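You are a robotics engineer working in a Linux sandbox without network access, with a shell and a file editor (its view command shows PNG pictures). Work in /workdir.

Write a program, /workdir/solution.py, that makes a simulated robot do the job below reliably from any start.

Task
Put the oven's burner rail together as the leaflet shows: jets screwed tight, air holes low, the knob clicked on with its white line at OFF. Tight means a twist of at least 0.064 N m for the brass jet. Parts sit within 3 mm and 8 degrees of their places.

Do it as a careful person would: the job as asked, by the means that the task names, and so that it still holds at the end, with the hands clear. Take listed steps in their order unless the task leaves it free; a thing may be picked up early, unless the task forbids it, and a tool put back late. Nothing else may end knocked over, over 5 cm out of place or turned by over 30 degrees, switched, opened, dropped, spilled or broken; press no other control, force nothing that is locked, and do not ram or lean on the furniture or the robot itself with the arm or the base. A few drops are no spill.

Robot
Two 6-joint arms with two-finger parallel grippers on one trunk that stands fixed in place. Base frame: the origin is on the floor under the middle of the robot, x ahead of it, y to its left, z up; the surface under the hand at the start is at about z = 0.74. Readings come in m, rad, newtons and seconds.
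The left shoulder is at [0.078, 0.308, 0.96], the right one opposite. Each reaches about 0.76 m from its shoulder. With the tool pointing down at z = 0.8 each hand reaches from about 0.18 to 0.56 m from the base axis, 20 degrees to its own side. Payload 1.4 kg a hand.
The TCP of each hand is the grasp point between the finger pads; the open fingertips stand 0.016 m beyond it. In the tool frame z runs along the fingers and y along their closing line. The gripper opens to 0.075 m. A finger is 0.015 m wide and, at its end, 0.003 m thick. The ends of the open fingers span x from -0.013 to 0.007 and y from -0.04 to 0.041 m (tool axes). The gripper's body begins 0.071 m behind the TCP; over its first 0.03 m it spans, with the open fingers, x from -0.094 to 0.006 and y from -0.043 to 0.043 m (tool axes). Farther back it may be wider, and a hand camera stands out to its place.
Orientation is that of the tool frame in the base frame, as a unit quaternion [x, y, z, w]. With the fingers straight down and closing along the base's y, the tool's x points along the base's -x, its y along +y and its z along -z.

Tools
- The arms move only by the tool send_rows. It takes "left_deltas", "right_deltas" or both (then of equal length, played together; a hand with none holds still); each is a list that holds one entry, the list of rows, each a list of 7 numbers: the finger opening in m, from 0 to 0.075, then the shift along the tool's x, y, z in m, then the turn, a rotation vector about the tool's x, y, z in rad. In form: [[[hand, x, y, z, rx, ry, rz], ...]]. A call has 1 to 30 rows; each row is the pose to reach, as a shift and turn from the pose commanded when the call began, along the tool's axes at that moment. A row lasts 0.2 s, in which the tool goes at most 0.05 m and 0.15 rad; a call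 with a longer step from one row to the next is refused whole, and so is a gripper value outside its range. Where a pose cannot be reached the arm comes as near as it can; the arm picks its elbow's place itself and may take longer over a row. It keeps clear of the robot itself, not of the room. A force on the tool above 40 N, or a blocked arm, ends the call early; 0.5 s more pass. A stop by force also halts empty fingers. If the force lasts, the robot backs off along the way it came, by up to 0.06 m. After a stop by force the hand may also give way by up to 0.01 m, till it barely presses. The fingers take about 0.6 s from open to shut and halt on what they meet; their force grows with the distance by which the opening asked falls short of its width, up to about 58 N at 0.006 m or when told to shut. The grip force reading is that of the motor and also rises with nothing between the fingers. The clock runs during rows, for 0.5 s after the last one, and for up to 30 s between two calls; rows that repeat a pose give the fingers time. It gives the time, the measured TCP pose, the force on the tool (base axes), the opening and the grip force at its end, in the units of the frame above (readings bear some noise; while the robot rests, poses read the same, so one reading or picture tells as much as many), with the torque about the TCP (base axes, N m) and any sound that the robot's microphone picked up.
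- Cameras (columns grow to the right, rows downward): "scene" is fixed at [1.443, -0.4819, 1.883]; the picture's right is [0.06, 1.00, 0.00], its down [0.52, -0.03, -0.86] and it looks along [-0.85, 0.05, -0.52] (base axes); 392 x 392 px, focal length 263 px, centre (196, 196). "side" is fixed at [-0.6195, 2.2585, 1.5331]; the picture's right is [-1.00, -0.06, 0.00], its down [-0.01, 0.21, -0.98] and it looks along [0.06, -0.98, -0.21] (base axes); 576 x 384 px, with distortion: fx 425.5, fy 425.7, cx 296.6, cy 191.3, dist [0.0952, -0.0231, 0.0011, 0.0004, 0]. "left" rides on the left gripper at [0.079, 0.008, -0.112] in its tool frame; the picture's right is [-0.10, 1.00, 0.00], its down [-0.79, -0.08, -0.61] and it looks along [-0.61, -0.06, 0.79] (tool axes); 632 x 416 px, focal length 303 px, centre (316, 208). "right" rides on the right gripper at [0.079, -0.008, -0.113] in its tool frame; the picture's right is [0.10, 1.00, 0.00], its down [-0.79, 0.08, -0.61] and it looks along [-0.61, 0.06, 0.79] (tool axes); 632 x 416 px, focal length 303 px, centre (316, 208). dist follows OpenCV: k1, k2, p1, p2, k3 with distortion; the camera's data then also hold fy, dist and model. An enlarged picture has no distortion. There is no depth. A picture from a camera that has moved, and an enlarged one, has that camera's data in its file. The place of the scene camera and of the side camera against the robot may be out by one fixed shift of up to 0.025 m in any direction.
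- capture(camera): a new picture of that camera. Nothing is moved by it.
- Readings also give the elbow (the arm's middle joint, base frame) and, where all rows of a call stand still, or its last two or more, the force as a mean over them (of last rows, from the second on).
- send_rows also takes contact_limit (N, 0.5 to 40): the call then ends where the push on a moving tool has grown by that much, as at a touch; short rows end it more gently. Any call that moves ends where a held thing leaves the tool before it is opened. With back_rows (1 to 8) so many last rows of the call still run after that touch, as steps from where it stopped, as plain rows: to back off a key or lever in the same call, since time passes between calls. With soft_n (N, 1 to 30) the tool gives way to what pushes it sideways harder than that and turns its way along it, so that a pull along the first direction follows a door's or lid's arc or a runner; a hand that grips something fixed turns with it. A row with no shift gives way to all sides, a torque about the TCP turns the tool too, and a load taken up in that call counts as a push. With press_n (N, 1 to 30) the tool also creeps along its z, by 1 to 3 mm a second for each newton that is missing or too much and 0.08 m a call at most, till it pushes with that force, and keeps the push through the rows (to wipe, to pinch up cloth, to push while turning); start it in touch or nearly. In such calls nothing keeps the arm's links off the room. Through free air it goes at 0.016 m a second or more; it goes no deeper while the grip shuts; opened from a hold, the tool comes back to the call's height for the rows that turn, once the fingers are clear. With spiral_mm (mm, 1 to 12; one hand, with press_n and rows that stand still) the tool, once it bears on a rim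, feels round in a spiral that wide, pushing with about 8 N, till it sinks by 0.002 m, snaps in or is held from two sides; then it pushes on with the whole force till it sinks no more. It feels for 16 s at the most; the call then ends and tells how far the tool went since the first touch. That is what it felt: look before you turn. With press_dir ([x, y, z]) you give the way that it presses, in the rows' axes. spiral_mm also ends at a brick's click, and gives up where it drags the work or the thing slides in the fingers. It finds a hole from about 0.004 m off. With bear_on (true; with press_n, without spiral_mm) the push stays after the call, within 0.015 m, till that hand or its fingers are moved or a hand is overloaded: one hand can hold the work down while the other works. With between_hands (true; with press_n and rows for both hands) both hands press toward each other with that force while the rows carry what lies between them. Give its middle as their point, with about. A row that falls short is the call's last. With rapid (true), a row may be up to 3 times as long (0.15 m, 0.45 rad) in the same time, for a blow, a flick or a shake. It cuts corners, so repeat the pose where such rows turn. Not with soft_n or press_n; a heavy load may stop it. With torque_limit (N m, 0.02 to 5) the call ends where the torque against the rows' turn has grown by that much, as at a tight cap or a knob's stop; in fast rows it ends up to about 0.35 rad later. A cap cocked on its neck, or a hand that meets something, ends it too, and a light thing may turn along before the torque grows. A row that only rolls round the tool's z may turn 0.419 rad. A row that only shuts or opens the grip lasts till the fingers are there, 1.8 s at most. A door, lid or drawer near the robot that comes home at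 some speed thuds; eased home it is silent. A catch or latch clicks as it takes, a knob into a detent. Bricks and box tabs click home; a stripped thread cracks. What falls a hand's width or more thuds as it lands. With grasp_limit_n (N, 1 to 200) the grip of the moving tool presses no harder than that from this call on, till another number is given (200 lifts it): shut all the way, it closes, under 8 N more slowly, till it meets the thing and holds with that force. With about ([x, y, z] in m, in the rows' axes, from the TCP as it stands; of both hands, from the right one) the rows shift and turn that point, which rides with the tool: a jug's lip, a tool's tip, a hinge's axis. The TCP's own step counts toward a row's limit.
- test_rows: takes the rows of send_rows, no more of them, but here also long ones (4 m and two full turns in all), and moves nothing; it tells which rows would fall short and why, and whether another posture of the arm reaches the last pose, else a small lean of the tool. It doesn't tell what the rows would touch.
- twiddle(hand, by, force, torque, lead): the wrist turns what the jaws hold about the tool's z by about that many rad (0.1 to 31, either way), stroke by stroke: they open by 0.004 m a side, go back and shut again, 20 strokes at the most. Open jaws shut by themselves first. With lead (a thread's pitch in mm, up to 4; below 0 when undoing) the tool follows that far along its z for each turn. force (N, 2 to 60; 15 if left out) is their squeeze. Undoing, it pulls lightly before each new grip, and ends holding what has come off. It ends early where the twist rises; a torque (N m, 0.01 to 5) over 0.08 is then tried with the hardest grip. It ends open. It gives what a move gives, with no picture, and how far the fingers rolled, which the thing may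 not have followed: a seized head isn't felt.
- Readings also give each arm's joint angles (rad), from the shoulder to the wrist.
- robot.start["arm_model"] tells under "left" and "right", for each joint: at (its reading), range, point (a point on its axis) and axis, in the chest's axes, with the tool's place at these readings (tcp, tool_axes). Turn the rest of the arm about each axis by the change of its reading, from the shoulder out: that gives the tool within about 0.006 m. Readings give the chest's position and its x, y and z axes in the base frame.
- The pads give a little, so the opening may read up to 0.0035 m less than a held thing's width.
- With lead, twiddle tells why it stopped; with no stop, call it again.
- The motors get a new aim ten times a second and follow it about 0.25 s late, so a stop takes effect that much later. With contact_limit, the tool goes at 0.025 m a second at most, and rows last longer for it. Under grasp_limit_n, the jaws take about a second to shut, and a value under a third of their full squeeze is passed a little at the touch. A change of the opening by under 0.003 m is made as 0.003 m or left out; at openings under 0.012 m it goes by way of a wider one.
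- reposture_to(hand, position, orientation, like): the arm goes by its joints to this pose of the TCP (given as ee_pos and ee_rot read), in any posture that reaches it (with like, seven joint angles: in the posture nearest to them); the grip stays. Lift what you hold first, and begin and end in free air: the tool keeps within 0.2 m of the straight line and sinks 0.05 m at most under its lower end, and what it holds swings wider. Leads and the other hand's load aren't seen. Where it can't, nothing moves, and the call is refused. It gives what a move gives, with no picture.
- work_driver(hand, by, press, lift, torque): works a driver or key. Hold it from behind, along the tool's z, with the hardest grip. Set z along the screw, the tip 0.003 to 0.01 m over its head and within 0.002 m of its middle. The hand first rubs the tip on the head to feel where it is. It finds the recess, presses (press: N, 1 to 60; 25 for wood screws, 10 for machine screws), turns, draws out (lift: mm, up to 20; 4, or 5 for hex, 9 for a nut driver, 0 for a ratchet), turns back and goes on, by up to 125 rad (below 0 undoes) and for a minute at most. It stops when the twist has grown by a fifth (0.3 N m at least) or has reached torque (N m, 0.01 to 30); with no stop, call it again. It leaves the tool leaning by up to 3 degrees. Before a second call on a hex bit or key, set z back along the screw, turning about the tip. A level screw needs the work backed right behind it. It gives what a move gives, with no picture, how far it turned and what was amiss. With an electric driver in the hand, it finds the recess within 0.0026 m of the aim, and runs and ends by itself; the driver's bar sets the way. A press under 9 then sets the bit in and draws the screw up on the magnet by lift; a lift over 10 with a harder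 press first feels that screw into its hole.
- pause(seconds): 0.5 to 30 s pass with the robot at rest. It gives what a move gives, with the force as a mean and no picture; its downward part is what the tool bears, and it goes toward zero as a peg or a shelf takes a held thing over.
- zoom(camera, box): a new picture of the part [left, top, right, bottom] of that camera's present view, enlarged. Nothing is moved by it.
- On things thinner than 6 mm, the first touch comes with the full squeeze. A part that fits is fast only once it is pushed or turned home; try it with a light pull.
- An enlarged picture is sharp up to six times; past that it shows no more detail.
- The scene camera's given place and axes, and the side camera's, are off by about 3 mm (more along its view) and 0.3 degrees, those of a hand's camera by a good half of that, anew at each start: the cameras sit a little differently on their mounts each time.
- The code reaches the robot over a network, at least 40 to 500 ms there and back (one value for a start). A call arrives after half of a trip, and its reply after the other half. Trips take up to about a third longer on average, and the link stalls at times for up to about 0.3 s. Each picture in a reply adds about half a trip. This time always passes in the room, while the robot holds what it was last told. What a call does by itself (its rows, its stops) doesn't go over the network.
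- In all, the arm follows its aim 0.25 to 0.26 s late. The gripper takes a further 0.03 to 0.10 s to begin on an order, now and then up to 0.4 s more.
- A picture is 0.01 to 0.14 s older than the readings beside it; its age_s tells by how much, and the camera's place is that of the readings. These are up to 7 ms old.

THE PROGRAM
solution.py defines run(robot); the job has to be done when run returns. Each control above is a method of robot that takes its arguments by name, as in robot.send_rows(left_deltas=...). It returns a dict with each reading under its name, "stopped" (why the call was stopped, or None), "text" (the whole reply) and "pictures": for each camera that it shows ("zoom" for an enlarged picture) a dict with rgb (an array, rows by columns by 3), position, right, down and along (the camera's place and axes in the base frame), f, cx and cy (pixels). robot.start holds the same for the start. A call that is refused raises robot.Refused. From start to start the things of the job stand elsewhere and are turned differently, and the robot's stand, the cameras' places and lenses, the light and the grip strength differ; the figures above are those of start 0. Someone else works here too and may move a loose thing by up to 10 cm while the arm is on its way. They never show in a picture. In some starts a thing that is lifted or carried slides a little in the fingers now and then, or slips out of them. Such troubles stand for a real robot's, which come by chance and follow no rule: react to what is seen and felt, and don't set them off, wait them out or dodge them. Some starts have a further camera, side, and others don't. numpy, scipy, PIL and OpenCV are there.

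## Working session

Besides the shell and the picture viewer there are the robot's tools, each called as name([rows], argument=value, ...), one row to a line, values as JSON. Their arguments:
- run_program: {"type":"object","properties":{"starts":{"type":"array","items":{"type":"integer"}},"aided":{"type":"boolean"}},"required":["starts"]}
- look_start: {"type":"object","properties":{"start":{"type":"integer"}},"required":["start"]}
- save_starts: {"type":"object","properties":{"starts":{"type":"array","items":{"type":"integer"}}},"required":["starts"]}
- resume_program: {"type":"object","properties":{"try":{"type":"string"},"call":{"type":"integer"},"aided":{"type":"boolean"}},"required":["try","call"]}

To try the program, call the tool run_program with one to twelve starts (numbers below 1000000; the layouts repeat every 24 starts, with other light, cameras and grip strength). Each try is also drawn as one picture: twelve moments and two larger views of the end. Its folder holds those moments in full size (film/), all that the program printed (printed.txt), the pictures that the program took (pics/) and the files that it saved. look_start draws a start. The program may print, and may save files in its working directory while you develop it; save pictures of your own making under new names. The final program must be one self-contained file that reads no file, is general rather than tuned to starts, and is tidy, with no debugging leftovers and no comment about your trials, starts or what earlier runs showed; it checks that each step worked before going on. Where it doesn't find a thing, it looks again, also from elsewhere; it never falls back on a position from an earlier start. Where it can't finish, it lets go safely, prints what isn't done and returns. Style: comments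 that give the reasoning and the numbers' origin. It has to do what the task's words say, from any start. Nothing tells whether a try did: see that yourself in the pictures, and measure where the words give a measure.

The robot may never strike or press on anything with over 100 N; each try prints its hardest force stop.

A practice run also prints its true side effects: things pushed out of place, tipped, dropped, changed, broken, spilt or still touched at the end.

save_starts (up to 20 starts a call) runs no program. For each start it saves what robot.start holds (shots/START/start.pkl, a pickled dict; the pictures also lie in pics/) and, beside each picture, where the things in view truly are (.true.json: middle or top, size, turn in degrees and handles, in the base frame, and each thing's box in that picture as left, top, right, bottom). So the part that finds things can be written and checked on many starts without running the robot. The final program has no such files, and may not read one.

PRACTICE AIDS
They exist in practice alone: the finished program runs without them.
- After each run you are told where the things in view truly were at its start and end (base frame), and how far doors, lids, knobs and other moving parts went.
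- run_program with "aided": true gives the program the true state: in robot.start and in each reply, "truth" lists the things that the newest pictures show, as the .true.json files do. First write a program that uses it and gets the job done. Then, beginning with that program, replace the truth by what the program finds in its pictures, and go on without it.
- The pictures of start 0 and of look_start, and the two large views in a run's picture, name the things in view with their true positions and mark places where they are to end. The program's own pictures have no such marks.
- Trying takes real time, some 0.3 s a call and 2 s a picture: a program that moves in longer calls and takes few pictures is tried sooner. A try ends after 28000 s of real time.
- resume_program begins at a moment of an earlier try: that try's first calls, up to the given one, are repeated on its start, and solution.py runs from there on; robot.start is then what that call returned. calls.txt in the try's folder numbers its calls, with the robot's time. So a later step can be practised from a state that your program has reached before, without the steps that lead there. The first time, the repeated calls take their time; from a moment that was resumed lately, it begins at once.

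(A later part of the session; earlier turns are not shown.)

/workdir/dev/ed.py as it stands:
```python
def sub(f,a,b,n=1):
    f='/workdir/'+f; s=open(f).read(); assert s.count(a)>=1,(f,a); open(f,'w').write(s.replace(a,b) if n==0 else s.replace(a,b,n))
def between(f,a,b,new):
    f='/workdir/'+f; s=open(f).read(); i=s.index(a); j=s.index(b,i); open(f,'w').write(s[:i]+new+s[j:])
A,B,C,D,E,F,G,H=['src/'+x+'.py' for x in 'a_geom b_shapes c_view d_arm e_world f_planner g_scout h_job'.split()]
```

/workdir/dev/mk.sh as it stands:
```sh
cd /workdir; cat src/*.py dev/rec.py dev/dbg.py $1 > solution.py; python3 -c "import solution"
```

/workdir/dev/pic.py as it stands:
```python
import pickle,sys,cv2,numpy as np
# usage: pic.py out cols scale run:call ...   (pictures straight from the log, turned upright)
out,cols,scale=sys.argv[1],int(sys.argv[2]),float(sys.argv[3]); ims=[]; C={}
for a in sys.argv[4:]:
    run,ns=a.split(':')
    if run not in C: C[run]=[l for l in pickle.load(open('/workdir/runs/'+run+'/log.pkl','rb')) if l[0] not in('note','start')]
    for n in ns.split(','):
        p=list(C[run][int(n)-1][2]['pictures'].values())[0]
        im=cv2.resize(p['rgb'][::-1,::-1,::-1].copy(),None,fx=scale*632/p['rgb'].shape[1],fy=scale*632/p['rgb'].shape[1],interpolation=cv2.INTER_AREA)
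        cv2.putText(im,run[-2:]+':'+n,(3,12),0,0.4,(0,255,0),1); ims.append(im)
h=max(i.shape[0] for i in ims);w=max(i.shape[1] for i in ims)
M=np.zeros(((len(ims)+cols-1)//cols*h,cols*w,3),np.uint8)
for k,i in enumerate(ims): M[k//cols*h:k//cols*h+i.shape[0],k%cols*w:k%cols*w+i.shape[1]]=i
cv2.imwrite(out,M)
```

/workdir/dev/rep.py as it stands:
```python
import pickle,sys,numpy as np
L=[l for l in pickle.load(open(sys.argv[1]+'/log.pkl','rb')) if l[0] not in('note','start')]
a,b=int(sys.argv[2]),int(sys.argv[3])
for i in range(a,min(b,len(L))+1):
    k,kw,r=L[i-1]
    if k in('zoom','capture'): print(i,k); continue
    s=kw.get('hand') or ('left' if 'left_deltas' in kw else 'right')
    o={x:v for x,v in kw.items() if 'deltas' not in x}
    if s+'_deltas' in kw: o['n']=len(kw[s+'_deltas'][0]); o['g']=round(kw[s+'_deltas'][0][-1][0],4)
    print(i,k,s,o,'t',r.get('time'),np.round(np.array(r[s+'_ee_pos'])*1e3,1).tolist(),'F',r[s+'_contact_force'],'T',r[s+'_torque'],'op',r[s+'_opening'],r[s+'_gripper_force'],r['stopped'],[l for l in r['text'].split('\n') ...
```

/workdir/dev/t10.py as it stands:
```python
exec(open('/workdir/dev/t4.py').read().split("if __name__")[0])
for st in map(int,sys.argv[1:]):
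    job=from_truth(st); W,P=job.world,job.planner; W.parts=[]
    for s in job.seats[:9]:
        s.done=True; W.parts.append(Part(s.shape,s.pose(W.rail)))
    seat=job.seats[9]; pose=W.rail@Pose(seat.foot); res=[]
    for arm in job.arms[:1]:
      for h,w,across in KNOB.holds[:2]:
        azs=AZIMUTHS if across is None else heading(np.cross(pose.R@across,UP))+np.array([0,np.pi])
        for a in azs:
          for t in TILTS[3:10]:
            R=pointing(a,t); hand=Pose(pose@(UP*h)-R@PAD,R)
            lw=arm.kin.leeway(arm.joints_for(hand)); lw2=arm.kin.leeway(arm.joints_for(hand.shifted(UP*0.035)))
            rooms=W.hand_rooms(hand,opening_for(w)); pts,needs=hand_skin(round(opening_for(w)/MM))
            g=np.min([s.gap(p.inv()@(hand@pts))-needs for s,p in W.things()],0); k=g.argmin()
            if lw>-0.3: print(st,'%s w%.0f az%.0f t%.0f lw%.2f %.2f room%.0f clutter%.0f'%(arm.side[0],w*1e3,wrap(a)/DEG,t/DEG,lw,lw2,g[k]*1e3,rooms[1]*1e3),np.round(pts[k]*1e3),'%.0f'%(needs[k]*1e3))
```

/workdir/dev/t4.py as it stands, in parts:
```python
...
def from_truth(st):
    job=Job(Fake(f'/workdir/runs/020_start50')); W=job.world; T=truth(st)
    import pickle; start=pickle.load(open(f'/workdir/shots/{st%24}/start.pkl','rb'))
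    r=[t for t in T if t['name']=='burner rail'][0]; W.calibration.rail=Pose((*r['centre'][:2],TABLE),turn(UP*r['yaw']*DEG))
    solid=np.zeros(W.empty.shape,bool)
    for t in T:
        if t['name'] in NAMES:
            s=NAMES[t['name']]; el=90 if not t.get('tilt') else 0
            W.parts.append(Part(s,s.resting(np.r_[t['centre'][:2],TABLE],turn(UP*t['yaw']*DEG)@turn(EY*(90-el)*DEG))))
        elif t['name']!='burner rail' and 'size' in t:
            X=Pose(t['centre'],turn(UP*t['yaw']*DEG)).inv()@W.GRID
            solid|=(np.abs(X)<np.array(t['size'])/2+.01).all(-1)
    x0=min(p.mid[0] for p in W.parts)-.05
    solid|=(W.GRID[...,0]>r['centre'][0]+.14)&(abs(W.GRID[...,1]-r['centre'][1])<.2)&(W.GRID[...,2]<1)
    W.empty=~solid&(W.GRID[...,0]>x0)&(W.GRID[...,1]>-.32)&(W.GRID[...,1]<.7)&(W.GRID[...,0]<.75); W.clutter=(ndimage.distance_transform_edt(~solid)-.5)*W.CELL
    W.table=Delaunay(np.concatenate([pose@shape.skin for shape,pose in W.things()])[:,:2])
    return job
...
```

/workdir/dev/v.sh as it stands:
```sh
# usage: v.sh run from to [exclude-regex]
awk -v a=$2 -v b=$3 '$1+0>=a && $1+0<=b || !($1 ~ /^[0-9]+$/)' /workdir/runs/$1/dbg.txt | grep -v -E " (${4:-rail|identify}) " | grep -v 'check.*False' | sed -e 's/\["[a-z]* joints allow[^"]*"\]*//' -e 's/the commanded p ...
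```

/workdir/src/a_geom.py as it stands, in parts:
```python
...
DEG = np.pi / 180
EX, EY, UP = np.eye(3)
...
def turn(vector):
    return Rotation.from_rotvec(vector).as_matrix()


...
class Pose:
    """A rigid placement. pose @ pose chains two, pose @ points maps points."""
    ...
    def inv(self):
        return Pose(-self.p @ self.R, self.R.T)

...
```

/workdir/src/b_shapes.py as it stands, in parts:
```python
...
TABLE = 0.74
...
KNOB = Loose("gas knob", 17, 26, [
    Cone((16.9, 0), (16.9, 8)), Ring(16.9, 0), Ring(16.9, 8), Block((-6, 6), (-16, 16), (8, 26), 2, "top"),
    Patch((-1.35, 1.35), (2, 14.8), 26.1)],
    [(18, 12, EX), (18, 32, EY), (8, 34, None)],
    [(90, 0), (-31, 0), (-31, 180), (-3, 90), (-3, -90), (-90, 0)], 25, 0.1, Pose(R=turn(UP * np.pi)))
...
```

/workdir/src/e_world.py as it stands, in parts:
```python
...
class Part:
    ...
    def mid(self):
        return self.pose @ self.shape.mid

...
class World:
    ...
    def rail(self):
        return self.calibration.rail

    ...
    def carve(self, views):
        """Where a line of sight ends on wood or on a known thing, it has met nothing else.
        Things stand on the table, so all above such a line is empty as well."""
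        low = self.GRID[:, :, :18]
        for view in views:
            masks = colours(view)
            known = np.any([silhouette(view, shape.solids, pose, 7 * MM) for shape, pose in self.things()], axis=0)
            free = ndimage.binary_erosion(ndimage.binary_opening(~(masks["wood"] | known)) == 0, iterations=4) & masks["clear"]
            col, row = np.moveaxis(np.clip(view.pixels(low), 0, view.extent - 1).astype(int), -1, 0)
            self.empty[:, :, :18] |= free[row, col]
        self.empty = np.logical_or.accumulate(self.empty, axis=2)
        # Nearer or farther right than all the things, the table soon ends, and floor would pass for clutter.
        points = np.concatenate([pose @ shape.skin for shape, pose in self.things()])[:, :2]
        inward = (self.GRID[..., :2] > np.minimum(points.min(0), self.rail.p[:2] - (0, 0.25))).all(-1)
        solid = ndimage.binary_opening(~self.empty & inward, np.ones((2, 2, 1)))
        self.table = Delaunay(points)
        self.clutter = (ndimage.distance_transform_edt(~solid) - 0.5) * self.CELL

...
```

View /tmp/a.png

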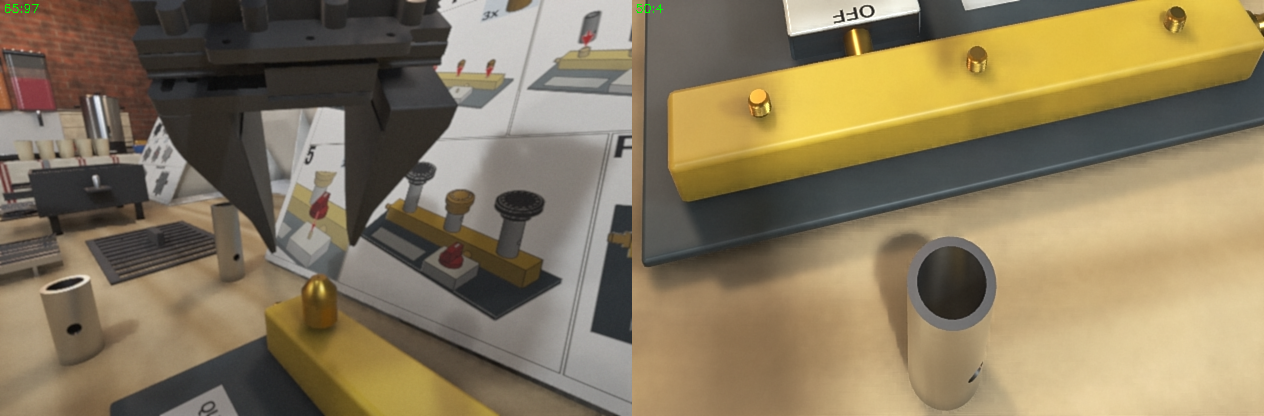

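```bash
cd /workdir; cat > /tmp/p.py <<'E'
exec(open('/workdir/dev/ed.py').read())
sub(E,'''        self.empty = np.logical_or.accumulate(self.empty, axis=2)
''','''        # The leaflet behind the rail leans back by 35 degrees; 2 cells in 5 allow for 22 of them.
        behind = (self.GRID[1:, :, 0, 0] > self.rail.p[0]) & (np.abs(self.GRID[1:, :, 0, 1] - self.rail.p[1]) < 0.3)
        for k in range(1, self.empty.shape[2]):
            self.empty[:, :, k] |= self.empty[:, :, k - 1]
            self.empty[1:, :, k] |= self.empty[:-1, :, k] & behind & (k > 2 and k % 5 in (1, 3))
''')
between('dev/t4.py',"        elif t['name']!='burner rail'","    W.empty=","""        elif t['name'] not in('burner rail','leaflet') and 'size' in t:
            X=Pose(t['centre'],turn(UP*t['yaw']*DEG)).inv()@W.GRID
            solid|=(np.abs(X)<np.array(t['size'])/2+.01).all(-1)
    x0=min(p.mid[0] for p in W.parts)-.05
    lf=[t['centre'][0]-.11 for t in T if t['name']=='leaflet'] or [r['centre'][0]+.095]
    solid|=(W.GRID[...,0]>lf[0]+.4*np.maximum(W.GRID[...,2]-.76,0))&(abs(W.GRID[...,1]-r['centre'][1])<.25)
    if not any(p.shape is KNOB for p in W.parts): W.parts.append(Part(KNOB,Pose((.3,-.02,TABLE))))
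""")
E
python3 /tmp/p.py; python3 dev/t10.py 2 21 | grep w12; sh dev/mk.sh
```

```text
2 l w12 az4 t10 lw0.30 0.25 room14 clutter10 [  7. -15.  16.] 2
2 l w12 az4 t20 lw0.48 0.45 room1 clutter23 [  7.  45. -66.] 6
2 l w12 az4 t28 lw0.60 0.58 room-9 clutter43 [  7.  45. -66.] 6
2 l w12 az4 t35 lw0.69 0.67 room-6 clutter43 [  7.  45. -66.] 6
21 l w12 az5 t10 lw0.16 0.10 room14 clutter19 [ 7. 15. 16.] 2
21 l w12 az5 t20 lw0.39 0.35 room1 clutter32 [  7.  45. -66.] 6
21 l w12 az5 t28 lw0.51 0.48 room-9 clutter54 [  7.  45. -66.] 6
21 l w12 az5 t35 lw0.60 0.58 room-6 clutter54 [  7.  45. -66.] 6
```

run_program(starts=[50,55,57,59,62,65], aided=true)

```text
start 50: the program ran to its end; ended at 1319 s after 480 calls; force stops 0; side effects: none; picture: runs/031_start50/film.png
truly, at the start (base frame, m): burner rail middle [0.517, 0.227, 0.763], turned 94.0 degrees; long mixer tube middle [0.299, 0.429, 0.777], turned 148.0 degrees; large burner head middle [0.29, 0.089, 0.753], turned 145.0 degrees; short mixer tube middle [0.28, 0.488, 0.765], turned 53.0 degrees; small burner head middle [0.482, 0.006, 0.753], turned 94.0 degrees; long mixer tube middle [0.396, 0.255, 0.777], turned -140.0 degrees; large burner head middle [0.358, -0.028, 0.753], turned -64.0 degrees; brass jet middle [0.357, 0.393, 0.749], turned 46.0 degrees; brass jet middle [0.292, 0.342, 0.749], turned -95.0 degrees; brass jet middle [0.291, 0.287, 0.749], turned 46.0 degrees; gas knob middle [0.342, 0.173, 0.753], turned -155.0 degrees; grill bar middle [0.365, 0.655, 0.75], turned -90.0 degrees
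truly, at the end (base frame, m): burner rail middle [0.517, 0.227, 0.763], turned 94.0 degrees; long mixer tube middle [0.481, 0.311, 0.815], turned 122.0 degrees; large burner head middle [0.481, 0.311, 0.854], turned 149.0 degrees; short mixer tube middle [0.486, 0.226, 0.803], turned -65.0 degrees; small burner head middle [0.487, 0.226, 0.829], turned 83.0 degrees; long mixer tube middle [0.492, 0.141, 0.815], turned -153.0 degrees; large burner head middle [0.492, 0.141, 0.854], turned 11.0 degrees; gas knob middle [0.55, 0.273, 0.783], turned 93.0 degrees; grill bar middle [0.365, 0.655, 0.75], turned -90.0 degrees; grill bar middle [0.365, 0.705, 0.75], turned -90.0 degrees; grill bar middle [0.365, 0.755, 0.75], turned -90.0 degrees; coal grate middle [0.561, 0.655, 0.751], turned -90.0 degrees; grease cup middle [0.35, 0.85, 0.758], turned -90.0 degrees
The burner rail is put together.
mishaps 0 wall 1615

start 55: the program ran to its end; ended at 2212 s after 788 calls; force stops 0; side effects: none; picture: runs/031_start55/film.png
truly, at the start (base frame, m): burner rail middle [0.625, 0.267, 0.763], turned -91.0 degrees; long mixer tube middle [0.501, 0.278, 0.777], turned 152.0 degrees; large burner head middle [0.594, -0.018, 0.753], turned 87.0 degrees; short mixer tube middle [0.396, 0.47, 0.765], turned -46.0 degrees; small burner head middle [0.407, -0.011, 0.753], turned 119.0 degrees; long mixer tube middle [0.399, 0.24, 0.777], turned 11.0 degrees; large burner head middle [0.474, 0.097, 0.753], turned 18.0 degrees; brass jet middle [0.49, 0.497, 0.749], turned -119.0 degrees; brass jet middle [0.444, 0.401, 0.749], turned -122.0 degrees; brass jet middle [0.503, 0.18, 0.749], turned -59.0 degrees; gas knob middle [0.385, 0.099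, 0.753], turned -92.0 degrees
truly, at the end (base frame, m): burner rail middle [0.625, 0.267, 0.763], turned -91.0 degrees; long mixer tube middle [0.656, 0.352, 0.815], turned -149.0 degrees; large burner head middle [0.594, -0.018, 0.753], turned 87.0 degrees; short mixer tube middle [0.655, 0.266, 0.803], turned 1.0 degrees; small burner head middle [0.407, -0.011, 0.753], turned 119.0 degrees; long mixer tube middle [0.655, 0.181, 0.815], turned -5.0 degrees; large burner head middle [0.474, 0.097, 0.753], turned 18.0 degrees; brass jet middle [0.654, 0.181, 0.789], turned 62.0 degrees; gas knob middle [0.385, 0.099, 0.753], turned -92.0 degrees; grill bar middle [0.465, 0.655, 0.75], turned -90.0 degrees; grill bar middle [0.465, 0.705, 0.75], turned -90.0 degrees; grill bar middle [0.465, 0.755, 0.75], turned -90.0 degrees
truly, parts that move: mailer tuck flap turns from 90 (shut) to 0 (open) degrees: -0 at the start, -0 to -0 on the way, -0 at the end
Stopped: no way was found. Not done: first burner head, middle burner head, last burner head, knob.
mishaps 7 wall 2499

start 57: the program ran to its end; ended at 1297 s after 343 calls; force stops 0; side effects: none; picture: runs/031_start57/film.png
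truly, at the start (base frame, m): burner rail middle [0.465, 0.111, 0.763], turned -67.0 degrees; long mixer tube middle [0.424, 0.383, 0.777], turned -174.0 degrees; large burner head middle [0.296, -0.139, 0.753], turned 109.0 degrees; short mixer tube middle [0.318, 0.283, 0.765], turned 14.0 degrees; small burner head middle [0.34, -0.237, 0.753], turned 52.0 degrees; long mixer tube middle [0.543, 0.336, 0.777], turned -19.0 degrees; large burner head middle [0.433, -0.23, 0.753], turned -16.0 degrees; brass jet middle [0.297, 0.21, 0.749], turned 66.0 degrees; brass jet middle [0.297, -0.018, 0.749], turned -121.0 degrees; brass jet middle [0.314, 0.121, 0.749], turned 124.0 degrees; gas knob middle [0.367, -0.091, 0.753], turned 6.0 degrees; grill bar middle [0.365, 0.505, 0.75], turned -90.0 degrees; grill bar middle [0.365, 0.555, 0.75], turned -90.0 degrees; grill bar middle [0.365, 0.605, 0.75], turned -90.0 degrees; grease cup middle [0.35, 0.7, 0.758], turned -90.0 degrees; coal grate middle [0.561, 0.505, 0.751], turned -90.0 degrees
truly, at the end (base frame, m): burner rail middle [0.465, 0.111, 0.763], turned -67.0 degrees; long mixer tube middle [0.424, 0.383, 0.777], turned -174.0 degrees; large burner head middle [0.296, -0.139, 0.753], turned 109.0 degrees; short mixer tube middle [0.318, 0.283, 0.765], turned 14.0 degrees; small burner head middle [0.34, -0.237, 0.753], turned 52.0 degrees; long mixer tube middle [0.543, 0.336, 0.777], turned -19.0 degrees; large burner head middle [0.433, -0.23, 0.753], turned -16.0 degrees; brass jet middle [0.46, 0.201, 0.789], turned 114.0 degrees; brass jet middle [0.297, -0.018, 0.749], turned -121.0 degrees; brass jet middle [0.329, 0.062, 0.749], turned 44.0 degrees; gas knob middle [0.367, -0.091, 0.753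], turned 6.0 degrees; grill bar middle [0.365, 0.505, 0.75], turned -90.0 degrees; grill bar middle [0.365, 0.555, 0.75], turned -90.0 degrees; grill bar middle [0.365, 0.605, 0.75], turned -90.0 degrees; grease cup middle [0.35, 0.7, 0.758], turned -90.0 degrees; grease gutter middle [0.285, 0.8, 0.748], turned -90.0 degrees
Stopped: no way was found. Not done: middle jet, last jet, first mixer tube, middle mixer tube, last mixer tube, first burner head, middle burner head, last burner head, knob.
mishaps 4 wall 1721

start 59: the program ran to its end; ended at 958 s after 397 calls; force stops 0; side effects: none; picture: runs/031_start59/film.png
truly, at the start (base frame, m): burner rail middle [0.429, 0.154, 0.763], turned -88.0 degrees; long mixer tube middle [0.29, 0.354, 0.777], turned 4.0 degrees; large burner head middle [0.258, 0.023, 0.753], turned 173.0 degrees; short mixer tube middle [0.279, 0.194, 0.765], turned -139.0 degrees; small burner head middle [0.275, -0.088, 0.753], turned -24.0 degrees; long mixer tube middle [0.535, 0.191, 0.777], turned -39.0 degrees; large burner head middle [0.416, -0.074, 0.753], turned -104.0 degrees; brass jet middle [0.292, 0.411, 0.749], turned 71.0 degrees; brass jet middle [0.285, 0.301, 0.749], turned 137.0 degrees; brass jet middle [0.278, 0.146, 0.749], turned -69.0 degrees; gas knob middle [0.308, 0.094, 0.753], turned -80.0 degrees; leaflet middle [0.667, 0.202, 0.873], turned -90.0 degrees; grill bar middle [0.315, 0.605, 0.75], turned -90.0 degrees
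truly, at the end (base frame, m): burner rail middle [0.429, 0.154, 0.763], turned -88.0 degrees; long mixer tube middle [0.29, 0.354, 0.777], turned 4.0 degrees; large burner head middle [0.258, 0.023, 0.753], turned 173.0 degrees; short mixer tube middle [0.279, 0.194, 0.765], turned -139.0 degrees; small burner head middle [0.275, -0.088, 0.753], turned -24.0 degrees; long mixer tube middle [0.379, 0.368, 0.777], turned -7.0 degrees; large burner head middle [0.416, -0.074, 0.753], turned -104.0 degrees; brass jet middle [0.456, 0.239, 0.789], turned 77.0 degrees; brass jet middle [0.388, 0.2, 0.759], turned 110.0 degrees; brass jet middle [0.447, 0.169, 0.787], turned 41.0 degrees; gas knob middle [0.308, 0.094, 0.753], turned -80.0 degrees; grill bar middle [0.315, 0.605, 0.75], turned -90.0 degrees; grill bar middle [0.315, 0.655, 0.75], turned -90.0 degrees; grill bar middle [0.315, 0.705, 0.75], turned -90.0 degrees; grease cup middle [0.3, 0.8, 0.758], turned -90.0 degrees; coal grate middle [0.511, 0.605, 0.751], turned -90.0 degrees
truly, parts that move: mailer tuck flap turns from 90 (shut) to 0 (open) degrees: -0 at the start, -0 to -0 on the way, -0 at the end
Stopped: no way was found. Not done: middle jet, last jet, first mixer tube, middle mixer tube, last mixer tube, first burner head, middle burner head, last burner head, knob.
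mishaps 3 wall 1241

start 62: the program ran to its end; ended at 131 s after 63 calls; force stops 0; side effects: none; picture: runs/031_start62/film.png
truly, at the start (base frame, m): burner rail middle [0.45, 0.215, 0.763], turned -91.0 degrees; long mixer tube middle [0.397, 0.456, 0.777], turned -22.0 degrees; large burner head middle [0.279, -0.063, 0.753], turned -166.0 degrees; short mixer tube middle [0.34, 0.141, 0.765], turned -93.0 degrees; small burner head middle [0.317, -0.156, 0.753], turned 19.0 degrees; long mixer tube middle [0.225, 0.279, 0.777], turned -70.0 degrees; large burner head middle [0.484, -0.061, 0.753], turned 62.0 degrees; brass jet middle [0.347, 0.393, 0.749], turned -2.0 degrees; brass jet middle [0.302, 0.242, 0.749], turned -7.0 degrees; brass jet middle [0.349, 0.226, 0.749], turned -136.0 degrees; gas knob middle [0.247, 0.137, 0.753], turned -61.0 degrees; leaflet middle [0.651, 0.2, 0.873], turned -88.0 degrees; grill bar middle [0.315, 0.605, 0.75], turned -90.0 degrees
truly, at the end (base frame, m): burner rail middle [0.45, 0.215, 0.763], turned -91.0 degrees; long mixer tube middle [0.397, 0.456, 0.777], turned -22.0 degrees; large burner head middle [0.279, -0.063, 0.753], turned -166.0 degrees; short mixer tube middle [0.34, 0.141, 0.765], turned -93.0 degrees; small burner head middle [0.317, -0.156, 0.753], turned 19.0 degrees; long mixer tube middle [0.225, 0.279, 0.777], turned -70.0 degrees; large burner head middle [0.484, -0.061, 0.753], turned 62.0 degrees; brass jet middle [0.347, 0.393, 0.749], turned -2.0 degrees; brass jet middle [0.302, 0.242, 0.749], turned -7.0 degrees; brass jet middle [0.319, 0.045, 0.751], turned -41.0 degrees; gas knob middle [0.247, 0.137, 0.753], turned -61.0 degrees; grill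 bar middle [0.315, 0.605, 0.75], turned -90.0 degrees; grill bar middle [0.315, 0.655, 0.75], turned -90.0 degrees; grill bar middle [0.315, 0.705, 0.75], turned -90.0 degrees; grease cup middle [0.3, 0.8, 0.758], turned -90.0 degrees; coal grate middle [0.511, 0.605, 0.751], turned -90.0 degrees
halt at 63
mishaps 10 wall 175

start 65: the program ran to its end; ended at 1174 s after 437 calls; force stops 1, the hardest at 40 N; side effects: none; picture: runs/031_start65/film.png
truly, at the start (base frame, m): burner rail middle [0.609, 0.179, 0.763], turned -98.0 degrees; long mixer tube middle [0.683, 0.426, 0.777], turned 93.0 degrees; large burner head middle [0.453, -0.046, 0.753], turned -54.0 degrees; short mixer tube middle [0.558, 0.396, 0.765], turned -96.0 degrees; small burner head middle [0.377, 0.09, 0.753], turned 155.0 degrees; long mixer tube middle [0.443, 0.506, 0.777], turned 94.0 degrees; large burner head middle [0.598, -0.075, 0.753], turned 38.0 degrees; brass jet middle [0.415, 0.216, 0.749], turned -130.0 degrees; brass jet middle [0.472, 0.229, 0.749], turned 9.0 degrees; brass jet middle [0.489, 0.024, 0.751], turned -120.0 degrees; gas knob middle [0.49, 0.142, 0.753], turned 174.0 degrees; grill bar middle [0.465, 0.605, 0.75], turned -90.0 degrees; grill bar middle [0.465, 0.655, 0.75], turned -90.0 degrees; grill bar middle [0.465, 0.705, 0.75], turned -90.0 degrees
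truly, at the end (base frame, m): burner rail middle [0.608, 0.179, 0.763], turned -97.0 degrees; long mixer tube middle [0.683, 0.426, 0.777], turned 93.0 degrees; large burner head middle [0.453, -0.046, 0.753], turned -54.0 degrees; short mixer tube middle [0.637, 0.175, 0.803], turned -73.0 degrees; small burner head middle [0.377, 0.09, 0.753], turned 155.0 degrees; long mixer tube middle [0.648, 0.259, 0.815], turned 27.0 degrees; large burner head middle [0.598, -0.075, 0.753], turned 38.0 degrees; brass jet middle [0.638, 0.175, 0.789], turned -51.0 degrees; brass jet middle [0.627, 0.091, 0.789], turned -125.0 degrees; gas knob middle [0.49, 0.142, 0.753], turned 174.0 degrees; coal grate middle [0.661, 0.605, 0.751], turned -90.0 degrees; grill bar middle [0.465, 0.605, 0.75], turned -90.0 degrees; leaflet middle [0.821, 0.222, 0.873], turned -90.0 degrees; grill bar middle [0.465, 0.655, 0.75], turned -90.0 degrees; grill bar middle [0.465, 0.705, 0.75], turned -90.0 degrees; leaflet middle [1.031, 0.44, 0.873], turned 90.0 degrees
halt at 437
mishaps 10 wall 1439
```

```bash
cd /workdir; cat > dev/s.sh <<'E'
# overview: plans, mishaps, replans, sets
for r in "$@"; do echo "== $r"; grep -E ' (plan|mishap|replan|set|strokes) |Error|Traceback' /workdir/runs/$r/dbg.txt | awk '{n=$1; $1="";$2=""; if($0==l){c++}else{if(c)printf " x%d",c+1; printf "\n%s%s",n,substr($0,2,100); c=0}; l=$0} END{print ""}' | sed -e 's/\.[0-9]//g' -e 's/left/L/' -e 's/right/R/' | tail -${T:-40}; done
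E
T=14 sh dev/s.sh 031_start62 031_start57; T=25 sh dev/s.sh 031_start59
```

```text
== 031_start62
57 plan L brje [306,40,760] az60 t-0 w18
57 mishap no clear way for the hand
58 plan L brje [306,41,760] az-90 t20 w18
58 mishap no clear way for the hand
59 plan L brje [304,40,760] az-45 t20 w18
59 mishap no clear way for the hand
60 plan L brje [307,34,760] az-75 t-20 w18
60 mishap no clear way for the hand
61 plan L brje [303,39,760] az-0 t20 w18
61 mishap no clear way for the hand
62 plan L brje [308,42,760] az-120 t28 w18
62 mishap no clear way for the hand
63 plan L brje [306,45,760] az-90 t40 w18
63 mishap no clear way for the hand
== 031_start57
250 set [319,60,758] az-45 t-0 el0
257 plan L brje [324,56,761] az-46 t-0 w18
264 set [321,57,760] az-45 t-0 el0
271 plan L brje [326,60,761] az-46 t-0 w18
278 set [321,59,759] az-45 t-0 el-0
285 plan L brje [321,58,760] az-46 t-0 w18
292 set [320,58,760] az-45 t-0 el0
299 plan L brje [322,59,760] az-46 t-0 w18
306 set [322,59,761] az-45 t-0 el0
313 plan L brje [322,57,760] az-46 t-0 w18
320 set [320,60,759] az-45 t-0 el0
327 plan L brje [321,56,760] az-46 t-0 w18
334 set [321,59,760] az-45 t-0 el0
341 mishap no way was found
== 031_start59
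202 plan L brje [276,144,760] az-70 t10 w18
209 set [379,358,761] az30 t10 el0
216 plan L brje [384,367,759] az30 t-32 w18
223 set [376,366,760] az-60 t45 el90
231 plan L brje [379,362,762] az15 t-0 w18
266 mishap the middle jet doesn't sit R
270 plan L lomitu [529,179,804] az-15 t20 w25
277 set [378,358,806] az15 t20 el90
284 plan L brje [537,181,759] az-75 t45 w18
288 replan [0. 0. 0.] [0. 0. 0.]
297 plan L lomitu [378,359,807] az15 t20 w25
304 set [376,359,804] az15 t20 el90
311 plan L lomitu [378,359,807] az15 t20 w25
318 set [377,359,806] az15 t20 el90
325 plan L lomitu [377,359,807] az15 t20 w25
332 set [379,359,807] az15 t20 el90
339 plan L lomitu [377,359,807] az15 t20 w25
346 set [376,358,806] az15 t20 el90
353 plan L lomitu [377,359,807] az15 t20 w25
360 set [377,358,805] az15 t20 el90
367 plan L lomitu [378,359,807] az15 t20 w25
374 set [376,359,805] az15 t20 el90
381 plan L lomitu [375,360,807] az15 t20 w25
388 set [376,358,805] az15 t20 el90
395 mishap no way was found
```

```bash
cd /workdir; T=100 sh dev/s.sh 031_start62 | head -8; W=130 sh dev/v.sh 031_start62 40 56;  T=100 sh dev/s.sh 031_start57 | head -30;  W=150 sh dev/v.sh 031_start59 232 269 'identify|vote'
```

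```text
== 031_start62

36 plan R brje [339,213,761] az42 t35 w18
46 set [309,35,760] az-30 t-38 el90
53 plan L brje [307,38,760] az-30 t-0 w18
54 mishap no clear way for the hand
55 plan L brje [307,39,760] az15 t-0 w18
55 mishap no clear way for the hand
40 73s check brje 0.70 n123 [342.1,220.1,751.4] el0 (True,) true[349.0,226.0,749.0] y-136 t90
40 73s vote brje 1
41 78s settle [-0.1,-2.5,-4.1] w0.74 op36
42 82s settle [-1.2,-1.5,-3.8] w0.16 op36
43 86s settle [0.4,2.1,4.4] w-0.11 op36
44 90s settle [0.3,1.5,1.1] w0.10 op36
45 92s grip 16.7 34.9
46 93s set [309.9,35.3,760.7] az-30 t-38 el90
48 104s settle [-0.8,-1.8,-1.2] w0.70 op16
49 104s hold 0.65 change [1.0,2.3,0.1] [-0.0,0.1,-0.0] at [-4.0,1.4,19.2]
50 108s at [0.0,0.4,0.1] [0.3,-0.3,-0.1] F[-4.7,-2.3,-0.5] T[0.07,-0.07,0.01] op16.5  
53 111s check brje 0.88 n84 [306.0,39.0,749.4] el89 (True,) true[319.0,45.0,751.0] y-41 t0
53 111s vote brje 1
53 111s plan left brje [307.0,38.4,760.4] az-30 t-0 w18
54 116s mishap no clear way for the hand
55 118s plan left brje [307.1,39.3,760.4] az15 t-0 w18
55 118s mishap no clear way for the hand
56 119s plan left brje [307.8,40.8,760.9] az-135 t20 w18
56 119s mishap no clear way for the hand
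== 031_start57

38 plan L brje [290,210,761] az-115 t35 w18
46 set [393,307,762] az135 t-38 el90
54 plan L brje [396,300,764] az-0 t20 w18
81 strokes L [451,198,803] az69 t-0 .. [450,196,803] az-85 t-0
131 plan L brje [303,116,760] az-56 t10 w18
139 set [298,120,761] az-30 t10 el0
146 plan R brje [296,121,761] az-30 t45 w18
149 mishap the arm fell short
150 plan R brje [296,121,761] az-30 t40 w18
152 mishap the arm fell short
153 plan R brje [297,121,762] az-30 t35 w18
157 mishap the arm fell short
158 plan L brje [303,119,760] az-30 t10 w18
166 set [298,121,761] az-30 t10 el-0
173 plan L brje [303,118,762] az-31 t10 w18
180 set [319,60,761] az-45 t10 el0
187 plan L brje [322,56,761] az-46 t-0 w18
194 set [321,56,760] az-45 t-0 el0
201 plan L brje [322,59,761] az-46 t-0 w18
208 set [319,59,759] az-45 t-0 el0
215 plan L brje [325,56,761] az-46 t-0 w18
222 set [319,59,760] az-45 t-0 el0
229 plan L brje [321,56,761] az-46 t-0 w18
236 set [319,60,758] az-45 t-0 el0
243 plan L brje [326,59,761] az-46 t-0 w18
250 set [319,60,758] az-45 t-0 el0
257 plan L brje [324,56,761] az-46 t-0 w18
264 set [321,57,760] az-45 t-0 el0
233 603s rail 0.93 n94
234 609s settle [-2.0,-0.4,-0.9] w0.83 op36
235 609s check brje 0.77 n120 [377.3,362.2,751.3] el90 (True,) true[376.0,370.0,751.0] y90 t0
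236 614s settle [2.4,0.5,2.8] w-0.76 op36
237 618s settle [0.8,-0.2,0.4] w0.06 op36
238 619s grip 16.6 38.3
241 628s settle [1.3,-1.8,1.6] w-0.45 op17
243 628s hold 0.61 change [0.1,-1.5,-0.6] [0.1,0.1,-0.0] at [2.1,-1.0,21.8]
243 628s rail 0.88 n631
244 634s settle [-0.6,0.1,-0.8] w0.44 op17
246 634s hold 0.52 change [-1.3,-0.7,2.4] [0.6,1.0,-0.0] at [0.8,-1.7,24.2]
246 634s rail 0.88 n524
247 640s settle [-0.3,-0.0,0.8] w0.08 op17
248 646s at [1.1,-0.5,0.7] [-0.3,-0.3,-0.1] F[-6.1,2.7,-0.6] T[-0.03,-0.03,0.0] op16.6  
250 646s hold 0.63 change [-1.7,0.0,4.2] [-0.4,3.1,0.0] at [-0.9,-1.7,28.4]
250 646s rail 0.74 n475
250 646s seated middle jet [3.4,-2.0,-4.3]
252 653s settle [-0.3,0.3,-2.0] w0.87 op17
253 659s at [0.3,0.9,-1.0] [-0.2,-0.1,-0.2] F[-4.5,2.6,-1.5] T[-0.05,-0.09,-0.01] op16.6  
255 659s hold 0.69 change [-0.5,-0.0,2.2] [-0.0,6.4,0.0] at [-1.4,-1.7,30.6]
255 659s rail 0.80 n367
255 659s seated middle jet [0.7,1.7,-2.0]
259 664s rail 0.81 n502
259 664s standing middle jet 0.34 [-1.8,6.0,-5.4] [1.4,1.8,-0.0] true[447.0,169.0,787.0] y41 t90
262 667s rail 0.94 n460
262 667s standing middle jet 0.33 [-3.9,2.2,-9.7] [0.3,-1.9,0.0] true[447.0,169.0,787.0] y41 t90
265 672s rail 0.94 n465
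265 672s standing middle jet 0.29 [-0.7,-5.9,-5.7] [-1.3,0.4,0.0] true[447.0,169.0,787.0] y41 t90
266 672s check brje 0.25 n124 [454.1,129.7,792.7] el90 (True,) true[447.0,169.0,787.0] y41 t90
266 672s mishap the middle jet doesn't sit right
269 678s rail 0.86 n272
```

```bash
cd /workdir; python3 dev/pic.py /tmp/a.png 4 0.55 031_start59:243,246,250,255,258,259,261,264; W=150 sh dev/v.sh 031_start59 267 296 'vote|rail'
```

```text
270 678s identify brje 0.53 n75 [576.0,154.3,751.7] el-0  true[447.0,169.0,787.0] y41 t90
270 678s plan left lomitu [529.6,179.8,804.7] az-15 t20 w25
273 688s settle [-0.6,-0.6,-0.4] w-0.00 op42
274 688s check lomitu 0.79 n161 [531.3,181.1,779.1] el90 (True,) true[535.0,191.0,777.0] y-39 t0
275 693s settle [0.4,-0.6,1.1] w-0.24 op42
276 695s grip 24.5 34.0
277 697s set [378.4,358.9,806.9] az15 t20 el90
279 705s settle [1.5,0.7,1.1] w0.90 op24
280 705s hold 0.90 change [-0.1,-1.0,0.3] [-0.6,-0.0,0.2] at [20.9,-0.3,63.8]
281 709s at [0.7,0.4,1.4] [0.2,-0.6,-0.3] F[-5.9,-0.7,-1.0] T[0.02,-0.06,0.0] op24.5  
284 712s check lomitu 0.87 n161 [381.1,360.2,779.1] el90 (True,) true[380.0,369.0,777.0] y-9 t0
284 712s plan left brje [537.2,181.8,759.8] az-75 t45 w18
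287 723s check brje 0.32 n135 [582.8,162.7,748.8] el-1 (True,) true[447.0,169.0,787.0] y41 t90
288 723s check brje 0.21 n116 [556.2,170.2,749.9] el-90 (True,) true[447.0,169.0,787.0] y41 t90
288 723s replan [0. 0. 0.] [0. 0. 0.]
291 729s identify brje 0.29 n83 [619.0,143.1,751.0] el-0  true[447.0,169.0,787.0] y41 t90
292 729s identify brje 0.52 n81 [659.3,211.7,752.2] el0  true[447.0,169.0,787.0] y41 t90
295 735s check brje 0.49 n99 [688.2,203.1,754.8] el-0 (True,) true[456.0,239.0,789.0] y77 t0
296 735s identify brje 0.55 n91 [686.1,242.6,752.0] el-0  true[456.0,239.0,789.0] y77 t0
```

View /tmp/a.png

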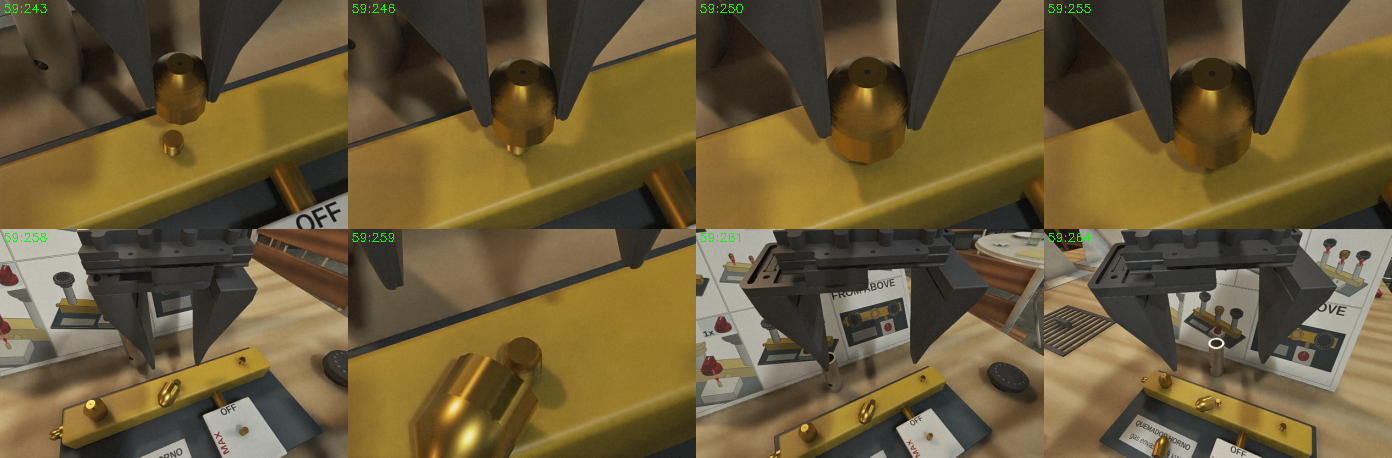

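```bash
cd /workdir; cp -r src /tmp/src_031; (OMP_NUM_THREADS=1 python3 dev/t8.py 031_start59 > /tmp/o1 2>&1 &) ; python3 dev/rep.py runs/031_start57 147 157 | grep 'out of' | sed -e 's/F \[.*None//' | cut -c1-260; T=100 sh dev/s.sh 031_start59 | sed -n '3,22p'; T=32 sh dev/s.sh 031_start65
```

```text
148 send_rows right {'n': 27, 'g': 0.036} t 443.7 [294.2, 143.5, 858.9]  ["right hand out of reach, approached as far as the arm can: row 25 (row 25: the arm would meet the robot's body; short by 0.016 m and 0.017 rad)", "right joints allow a turn about the to
151 send_rows right {'n': 8, 'g': 0.036} t 478.1 [295.8, 134.6, 842.6]  ["right hand out of reach, approached as far as the arm can: row 5 (row 5: the arm would meet the robot's body; short by 0.01 m and 0.0 rad)", "right joints allow a turn about the tool's z
156 send_rows right {'n': 21, 'g': 0.036} t 515.3 [301.9, 141.4, 831.9]  ["right hand out of reach, approached as far as the arm can: row 3 (row 3: the arm would meet the robot's body; short by 0.011 m and 0.0 rad)", "right joints allow a turn about the tool's
29 plan L brje [295,416,759] az71 t-38 w18
37 set [375,368,760] az-60 t45 el90
45 plan L brje [379,359,761] az15 t-0 w18
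67 strokes L [455,233,803] az53 t-0 .. [454,231,803] az-101 t-0
117 plan L brje [287,296,760] az-44 t-10 w18
124 set [383,358,760] az-15 t-10 el-0
131 plan L brje [381,353,761] az-15 t10 w18
139 set [378,360,759] az-15 t10 el-0
146 plan L brje [376,363,761] az-15 t35 w18
154 set [383,368,761] az75 t-38 el90
162 plan L brje [383,363,764] az15 t10 w18
198 mishap the middle jet doesn't sit R
202 plan L brje [276,144,760] az-70 t10 w18
209 set [379,358,761] az30 t10 el0
216 plan L brje [384,367,759] az30 t-32 w18
223 set [376,366,760] az-60 t45 el90
231 plan L brje [379,362,762] az15 t-0 w18
266 mishap the middle jet doesn't sit R
270 plan L lomitu [529,179,804] az-15 t20 w25
277 set [378,358,806] az15 t20 el90
== 031_start65
28 plan L brje [496,28,760] az-0 t35 w18
52 strokes L [641,256,801] az52 t40 .. [642,266,801] az-60 t40
64 mishap the first jet doesn't show from where it is to be turned
65 strokes L [638,257,801] az52 t40 .. [639,267,801] az-60 t40
93 mishap stopped in row 3 (L hand): the force on the tool passed its limit at 40 N (the readings a
94 strokes L [638,258,801] az45 t40 .. [639,268,801] az-60 t40
142 plan L brje [409,213,760] az54 t35 w18
149 set [387,228,762] az60 t-38 el90
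156 plan L brje [379,218,763] az45 t35 w18
178 strokes L [626,174,800] az37 t45 .. [628,184,800] az-68 t45
243 plan L brje [470,234,760] az10 t20 w18
251 mishap stopped in row 3 (L hand): the held thing left the tool; the commanded pose is now the me
256 plan L brje [502,242,759] az4 t45 w18
264 set [460,249,760] az90 t-38 el90
271 plan L brje [457,245,761] az-30 t45 w18
302 strokes L [615,89,800] az29 t45 .. [620,99,800] az-76 t45
367 plan L lomitu [430,504,806] az30 t40 w25
391 plan L shmitu [550,404,784] az-60 t35 w25
417 plan L lomitu [671,425,785] az15 t45 w25
419 mishap which way round the long mixer tube is doesn't show
420 plan L lomitu [667,425,785] az15 t45 w25
422 mishap which way round the long mixer tube is doesn't show
423 plan L lomitu [669,425,787] az15 t45 w25
425 mishap which way round the long mixer tube is doesn't show
426 plan L lomitu [668,425,786] az15 t45 w25
428 mishap which way round the long mixer tube is doesn't show
429 plan L lomitu [668,427,787] az15 t45 w25
431 mishap which way round the long mixer tube is doesn't show
432 plan L lomitu [668,426,787] az15 t45 w25
434 mishap which way round the long mixer tube is doesn't show
435 plan L lomitu [668,426,787] az15 t45 w25
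437 mishap which way round the long mixer tube is doesn't show
```

```bash
cd /workdir; T=100 sh dev/s.sh 031_start55 | awk 'NR<48'
```

```text
== 031_start55

28 plan L brje [443,399,760] az59 t35 w18
36 set [441,311,761] az75 t-38 el90
43 plan L brje [435,308,761] az-15 t35 w18
66 strokes L [655,351,801] az40 t35 .. [655,357,801] az-30 t35
154 plan L brje [488,497,759] az60 t45 w18
161 set [445,351,761] az75 t-32 el90
168 plan L brje [437,345,760] az-0 t35 w18
196 strokes L [655,266,801] az39 t35 .. [655,273,801] az-45 t35
268 plan L brje [513,178,760] az-59 t20 w18
275 set [440,342,765] az-90 t20 el0
282 plan L brje [435,335,760] az90 t35 w18
290 set [443,350,762] az75 t-38 el90
297 plan L brje [435,341,761] az-0 t35 w18
326 strokes L [652,182,801] az31 t40 .. [654,190,801] az-53 t40
335 mishap the last jet doesn't show from where it is to be turned
336 strokes L [652,182,801] az31 t40 .. [654,190,801] az-53 t40
345 mishap the last jet doesn't show from where it is to be turned
346 strokes L [652,182,801] az31 t40 .. [654,190,801] az-53 t40
355 mishap the last jet doesn't show from where it is to be turned
356 strokes L [652,182,801] az31 t40 .. [654,190,801] az-53 t40
365 mishap the last jet doesn't show from where it is to be turned
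366 strokes L [652,182,801] az31 t40 .. [654,190,801] az-53 t40
375 mishap the last jet doesn't show from where it is to be turned
376 strokes L [652,182,801] az31 t40 .. [654,190,801] az-53 t40
451 plan L lomitu [498,281,803] az-15 t45 w25
473 plan L shmitu [389,475,785] az-15 t45 w25
475 plan L shmitu [388,474,787] az-15 t45 w25
484 mishap stopped in row 1 (L hand): the held thing left the tool; the commanded pose is now the me
489 plan L shmitu [392,478,787] az-15 t45 w25
495 plan L shmitu [393,480,786] az-15 t45 w25
518 plan L lomitu [399,249,785] az-75 t45 w25
520 plan L lomitu [395,238,788] az45 t45 w25
542 plan L labuhe [471,100,764] az-30 t45 w56
546 replan [0. 0. 0.] [0. 0. 0.]
550 plan L labuhe [471,102,765] az-30 t45 w56
554 replan [0. 0. 0.] [0. 0. 0.]
558 plan L labuhe [471,102,764] az-30 t45 w56
562 replan [0. 0. 0.] [0. 0. 0.]
566 plan L labuhe [471,102,765] az-30 t45 w56
570 replan [0. 0. 0.] [0. 0. 0.]
574 plan L labuhe [471,102,764] az-30 t45 w56
578 replan [0. 0. 0.] [0. 0. 0.]
582 plan L labuhe [471,102,765] az-30 t45 w56
586 replan [0. 0. 0.] [0. 0. 0.]
590 plan L labuhe [470,103,764] az-30 t45 w56
```

```bash
cd /workdir; W=125 sh dev/v.sh 031_start55 329 335 'vote';  W=125 sh dev/v.sh 031_start55 540 550 'vote|rail'; W=125 sh dev/v.sh 031_start65 56 64 vote; W=175 sh dev/v.sh 031_start65 85 93 vote;  W=125 sh dev/v.sh 031_start65 417 420; python3 dev/pic.py /tmp/a.png 4 0.55 031_start55:331,332,544,545,546 031_start65:60,61,419
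```

```text
329 1035s rail 0.89 n530
329 1035s standing last jet 0.82 [-0.5,0.0,0.3] [-0.7,-0.5,0.0] true[654.0,181.0,793.0] y77 t0
332 1042s rail 0.56 n365
332 1042s standing last jet 0.45 [-2.2,-2.4,-2.8] [2.2,0.2,-0.0] true[654.0,181.0,793.0] y77 t0
335 1047s rail 0.89 n258
335 1047s standing last jet 0.76 [-0.3,-0.3,-0.1] [-0.2,-0.6,0.0] true[654.0,181.0,793.0] y77 t0
335 1047s mishap the last jet doesn't show from where it is to be turned
542 1579s base 0.00 [0.0,0.0,0.0] [0.0,0.0,0.0]
542 1579s standing last mixer tube 0.92 [-0.4,0.2,0.2] [0.1,-0.7,0.0] true[655.0,181.0,815.0] y-5 t0
542 1579s plan left labuhe [471.0,100.3,764.8] az-30 t45 w56
545 1592s settle [-0.6,0.5,-1.5] w-0.12 op74
546 1592s check labuhe 0.47 n194 [478.3,98.7,755.7] el88 (True,) true[474.0,97.0,753.0] y18 t0
546 1592s replan [0. 0. 0.] [0. 0. 0.]
549 1598s identify labuhe 0.15 n122 [336.3,-82.2,770.1] el-0  true[474.0,97.0,753.0] y18 t0
550 1598s identify labuhe 0.82 n145 [477.7,99.0,753.5] el89  true[474.0,97.0,753.0] y18 t0
550 1598s plan left labuhe [471.7,102.4,765.1] az-30 t45 w56
58 111s rail 0.80 n299
58 111s standing first jet 0.79 [-0.8,-0.3,0.6] [0.3,-0.6,0.0] true[649.0,259.0,793.0] y-128 t0
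61 117s rail 0.64 n536
61 117s standing first jet 0.72 [2.7,2.0,-1.8] [1.5,0.4,0.0] true[649.0,259.0,793.0] y-128 t0
64 123s rail 0.74 n349
64 123s standing first jet 0.71 [-0.1,0.1,-0.1] [-0.1,-0.8,-0.0] true[649.0,259.0,793.0] y-128 t0
64 123s mishap the first jet doesn't show from where it is to be turned
85 180s stroke0 [-0.1,-2.6,2.2] [-0.6,-1.2,-0.4] F[-11.9,3.9,1.0] T[-0.07,-0.04,0.0] op16.7  
86 188s stroke1 [-0.6,2.3,4.7] [0.2,0.6,0.8] F[-10.9,-1.2,0.8] T[0.02,0.11,0.1] op16.7 (False,16) 
89 196s stroke0 [1.0,-2.2,0.1] [-0.4,-1.0,0.1] F[-12.5,3.6,0.1] T[-0.05,-0.1,-0.06] op17.1  
90 203s stroke1 [0.2,1.6,2.3] [0.1,0.6,0.3] F[-13.2,-1.4,0.1] T[0.04,0.08,0.08] op16.7 (False,16) 
93 207s mishap stopped in row 3 (left hand): the force on the tool passed its limit at 40 N (the readings are from after the stop); 
417 1141s base 0.00 [0.0,0.0,0.0] [0.0,0.0,0.0]
417 1141s standing middle mixer tube 0.81 [-0.7,-0.7,-0.5] [-0.5,-0.8,-0.0] true[637.0,175.0,803.0] y-73 t0
417 1141s plan left lomitu [671.1,425.1,785.8] az15 t45 w25
419 1147s check lomitu 0.82 n165 [674.2,426.8,776.3] el89 (True,) true[683.0,426.0,777.0] y93 t0
419 1147s vote lomitu 0
419 1147s mishap which way round the long mixer tube is doesn't show
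420 1149s plan left lomitu [667.5,425.0,785.4] az15 t45 w25Traceback (most recent call last):
  File "/workdir/dev/pic.py", line 8, in <module>
    p=list(C[run][int(n)-1][2]['pictures'].values())[0]
      ~~~~~~~~~~~~~~~~~~~~~~~~~~~~~~~~~~~~~~~~~~~~~~^^^
IndexError: list index out of range
```

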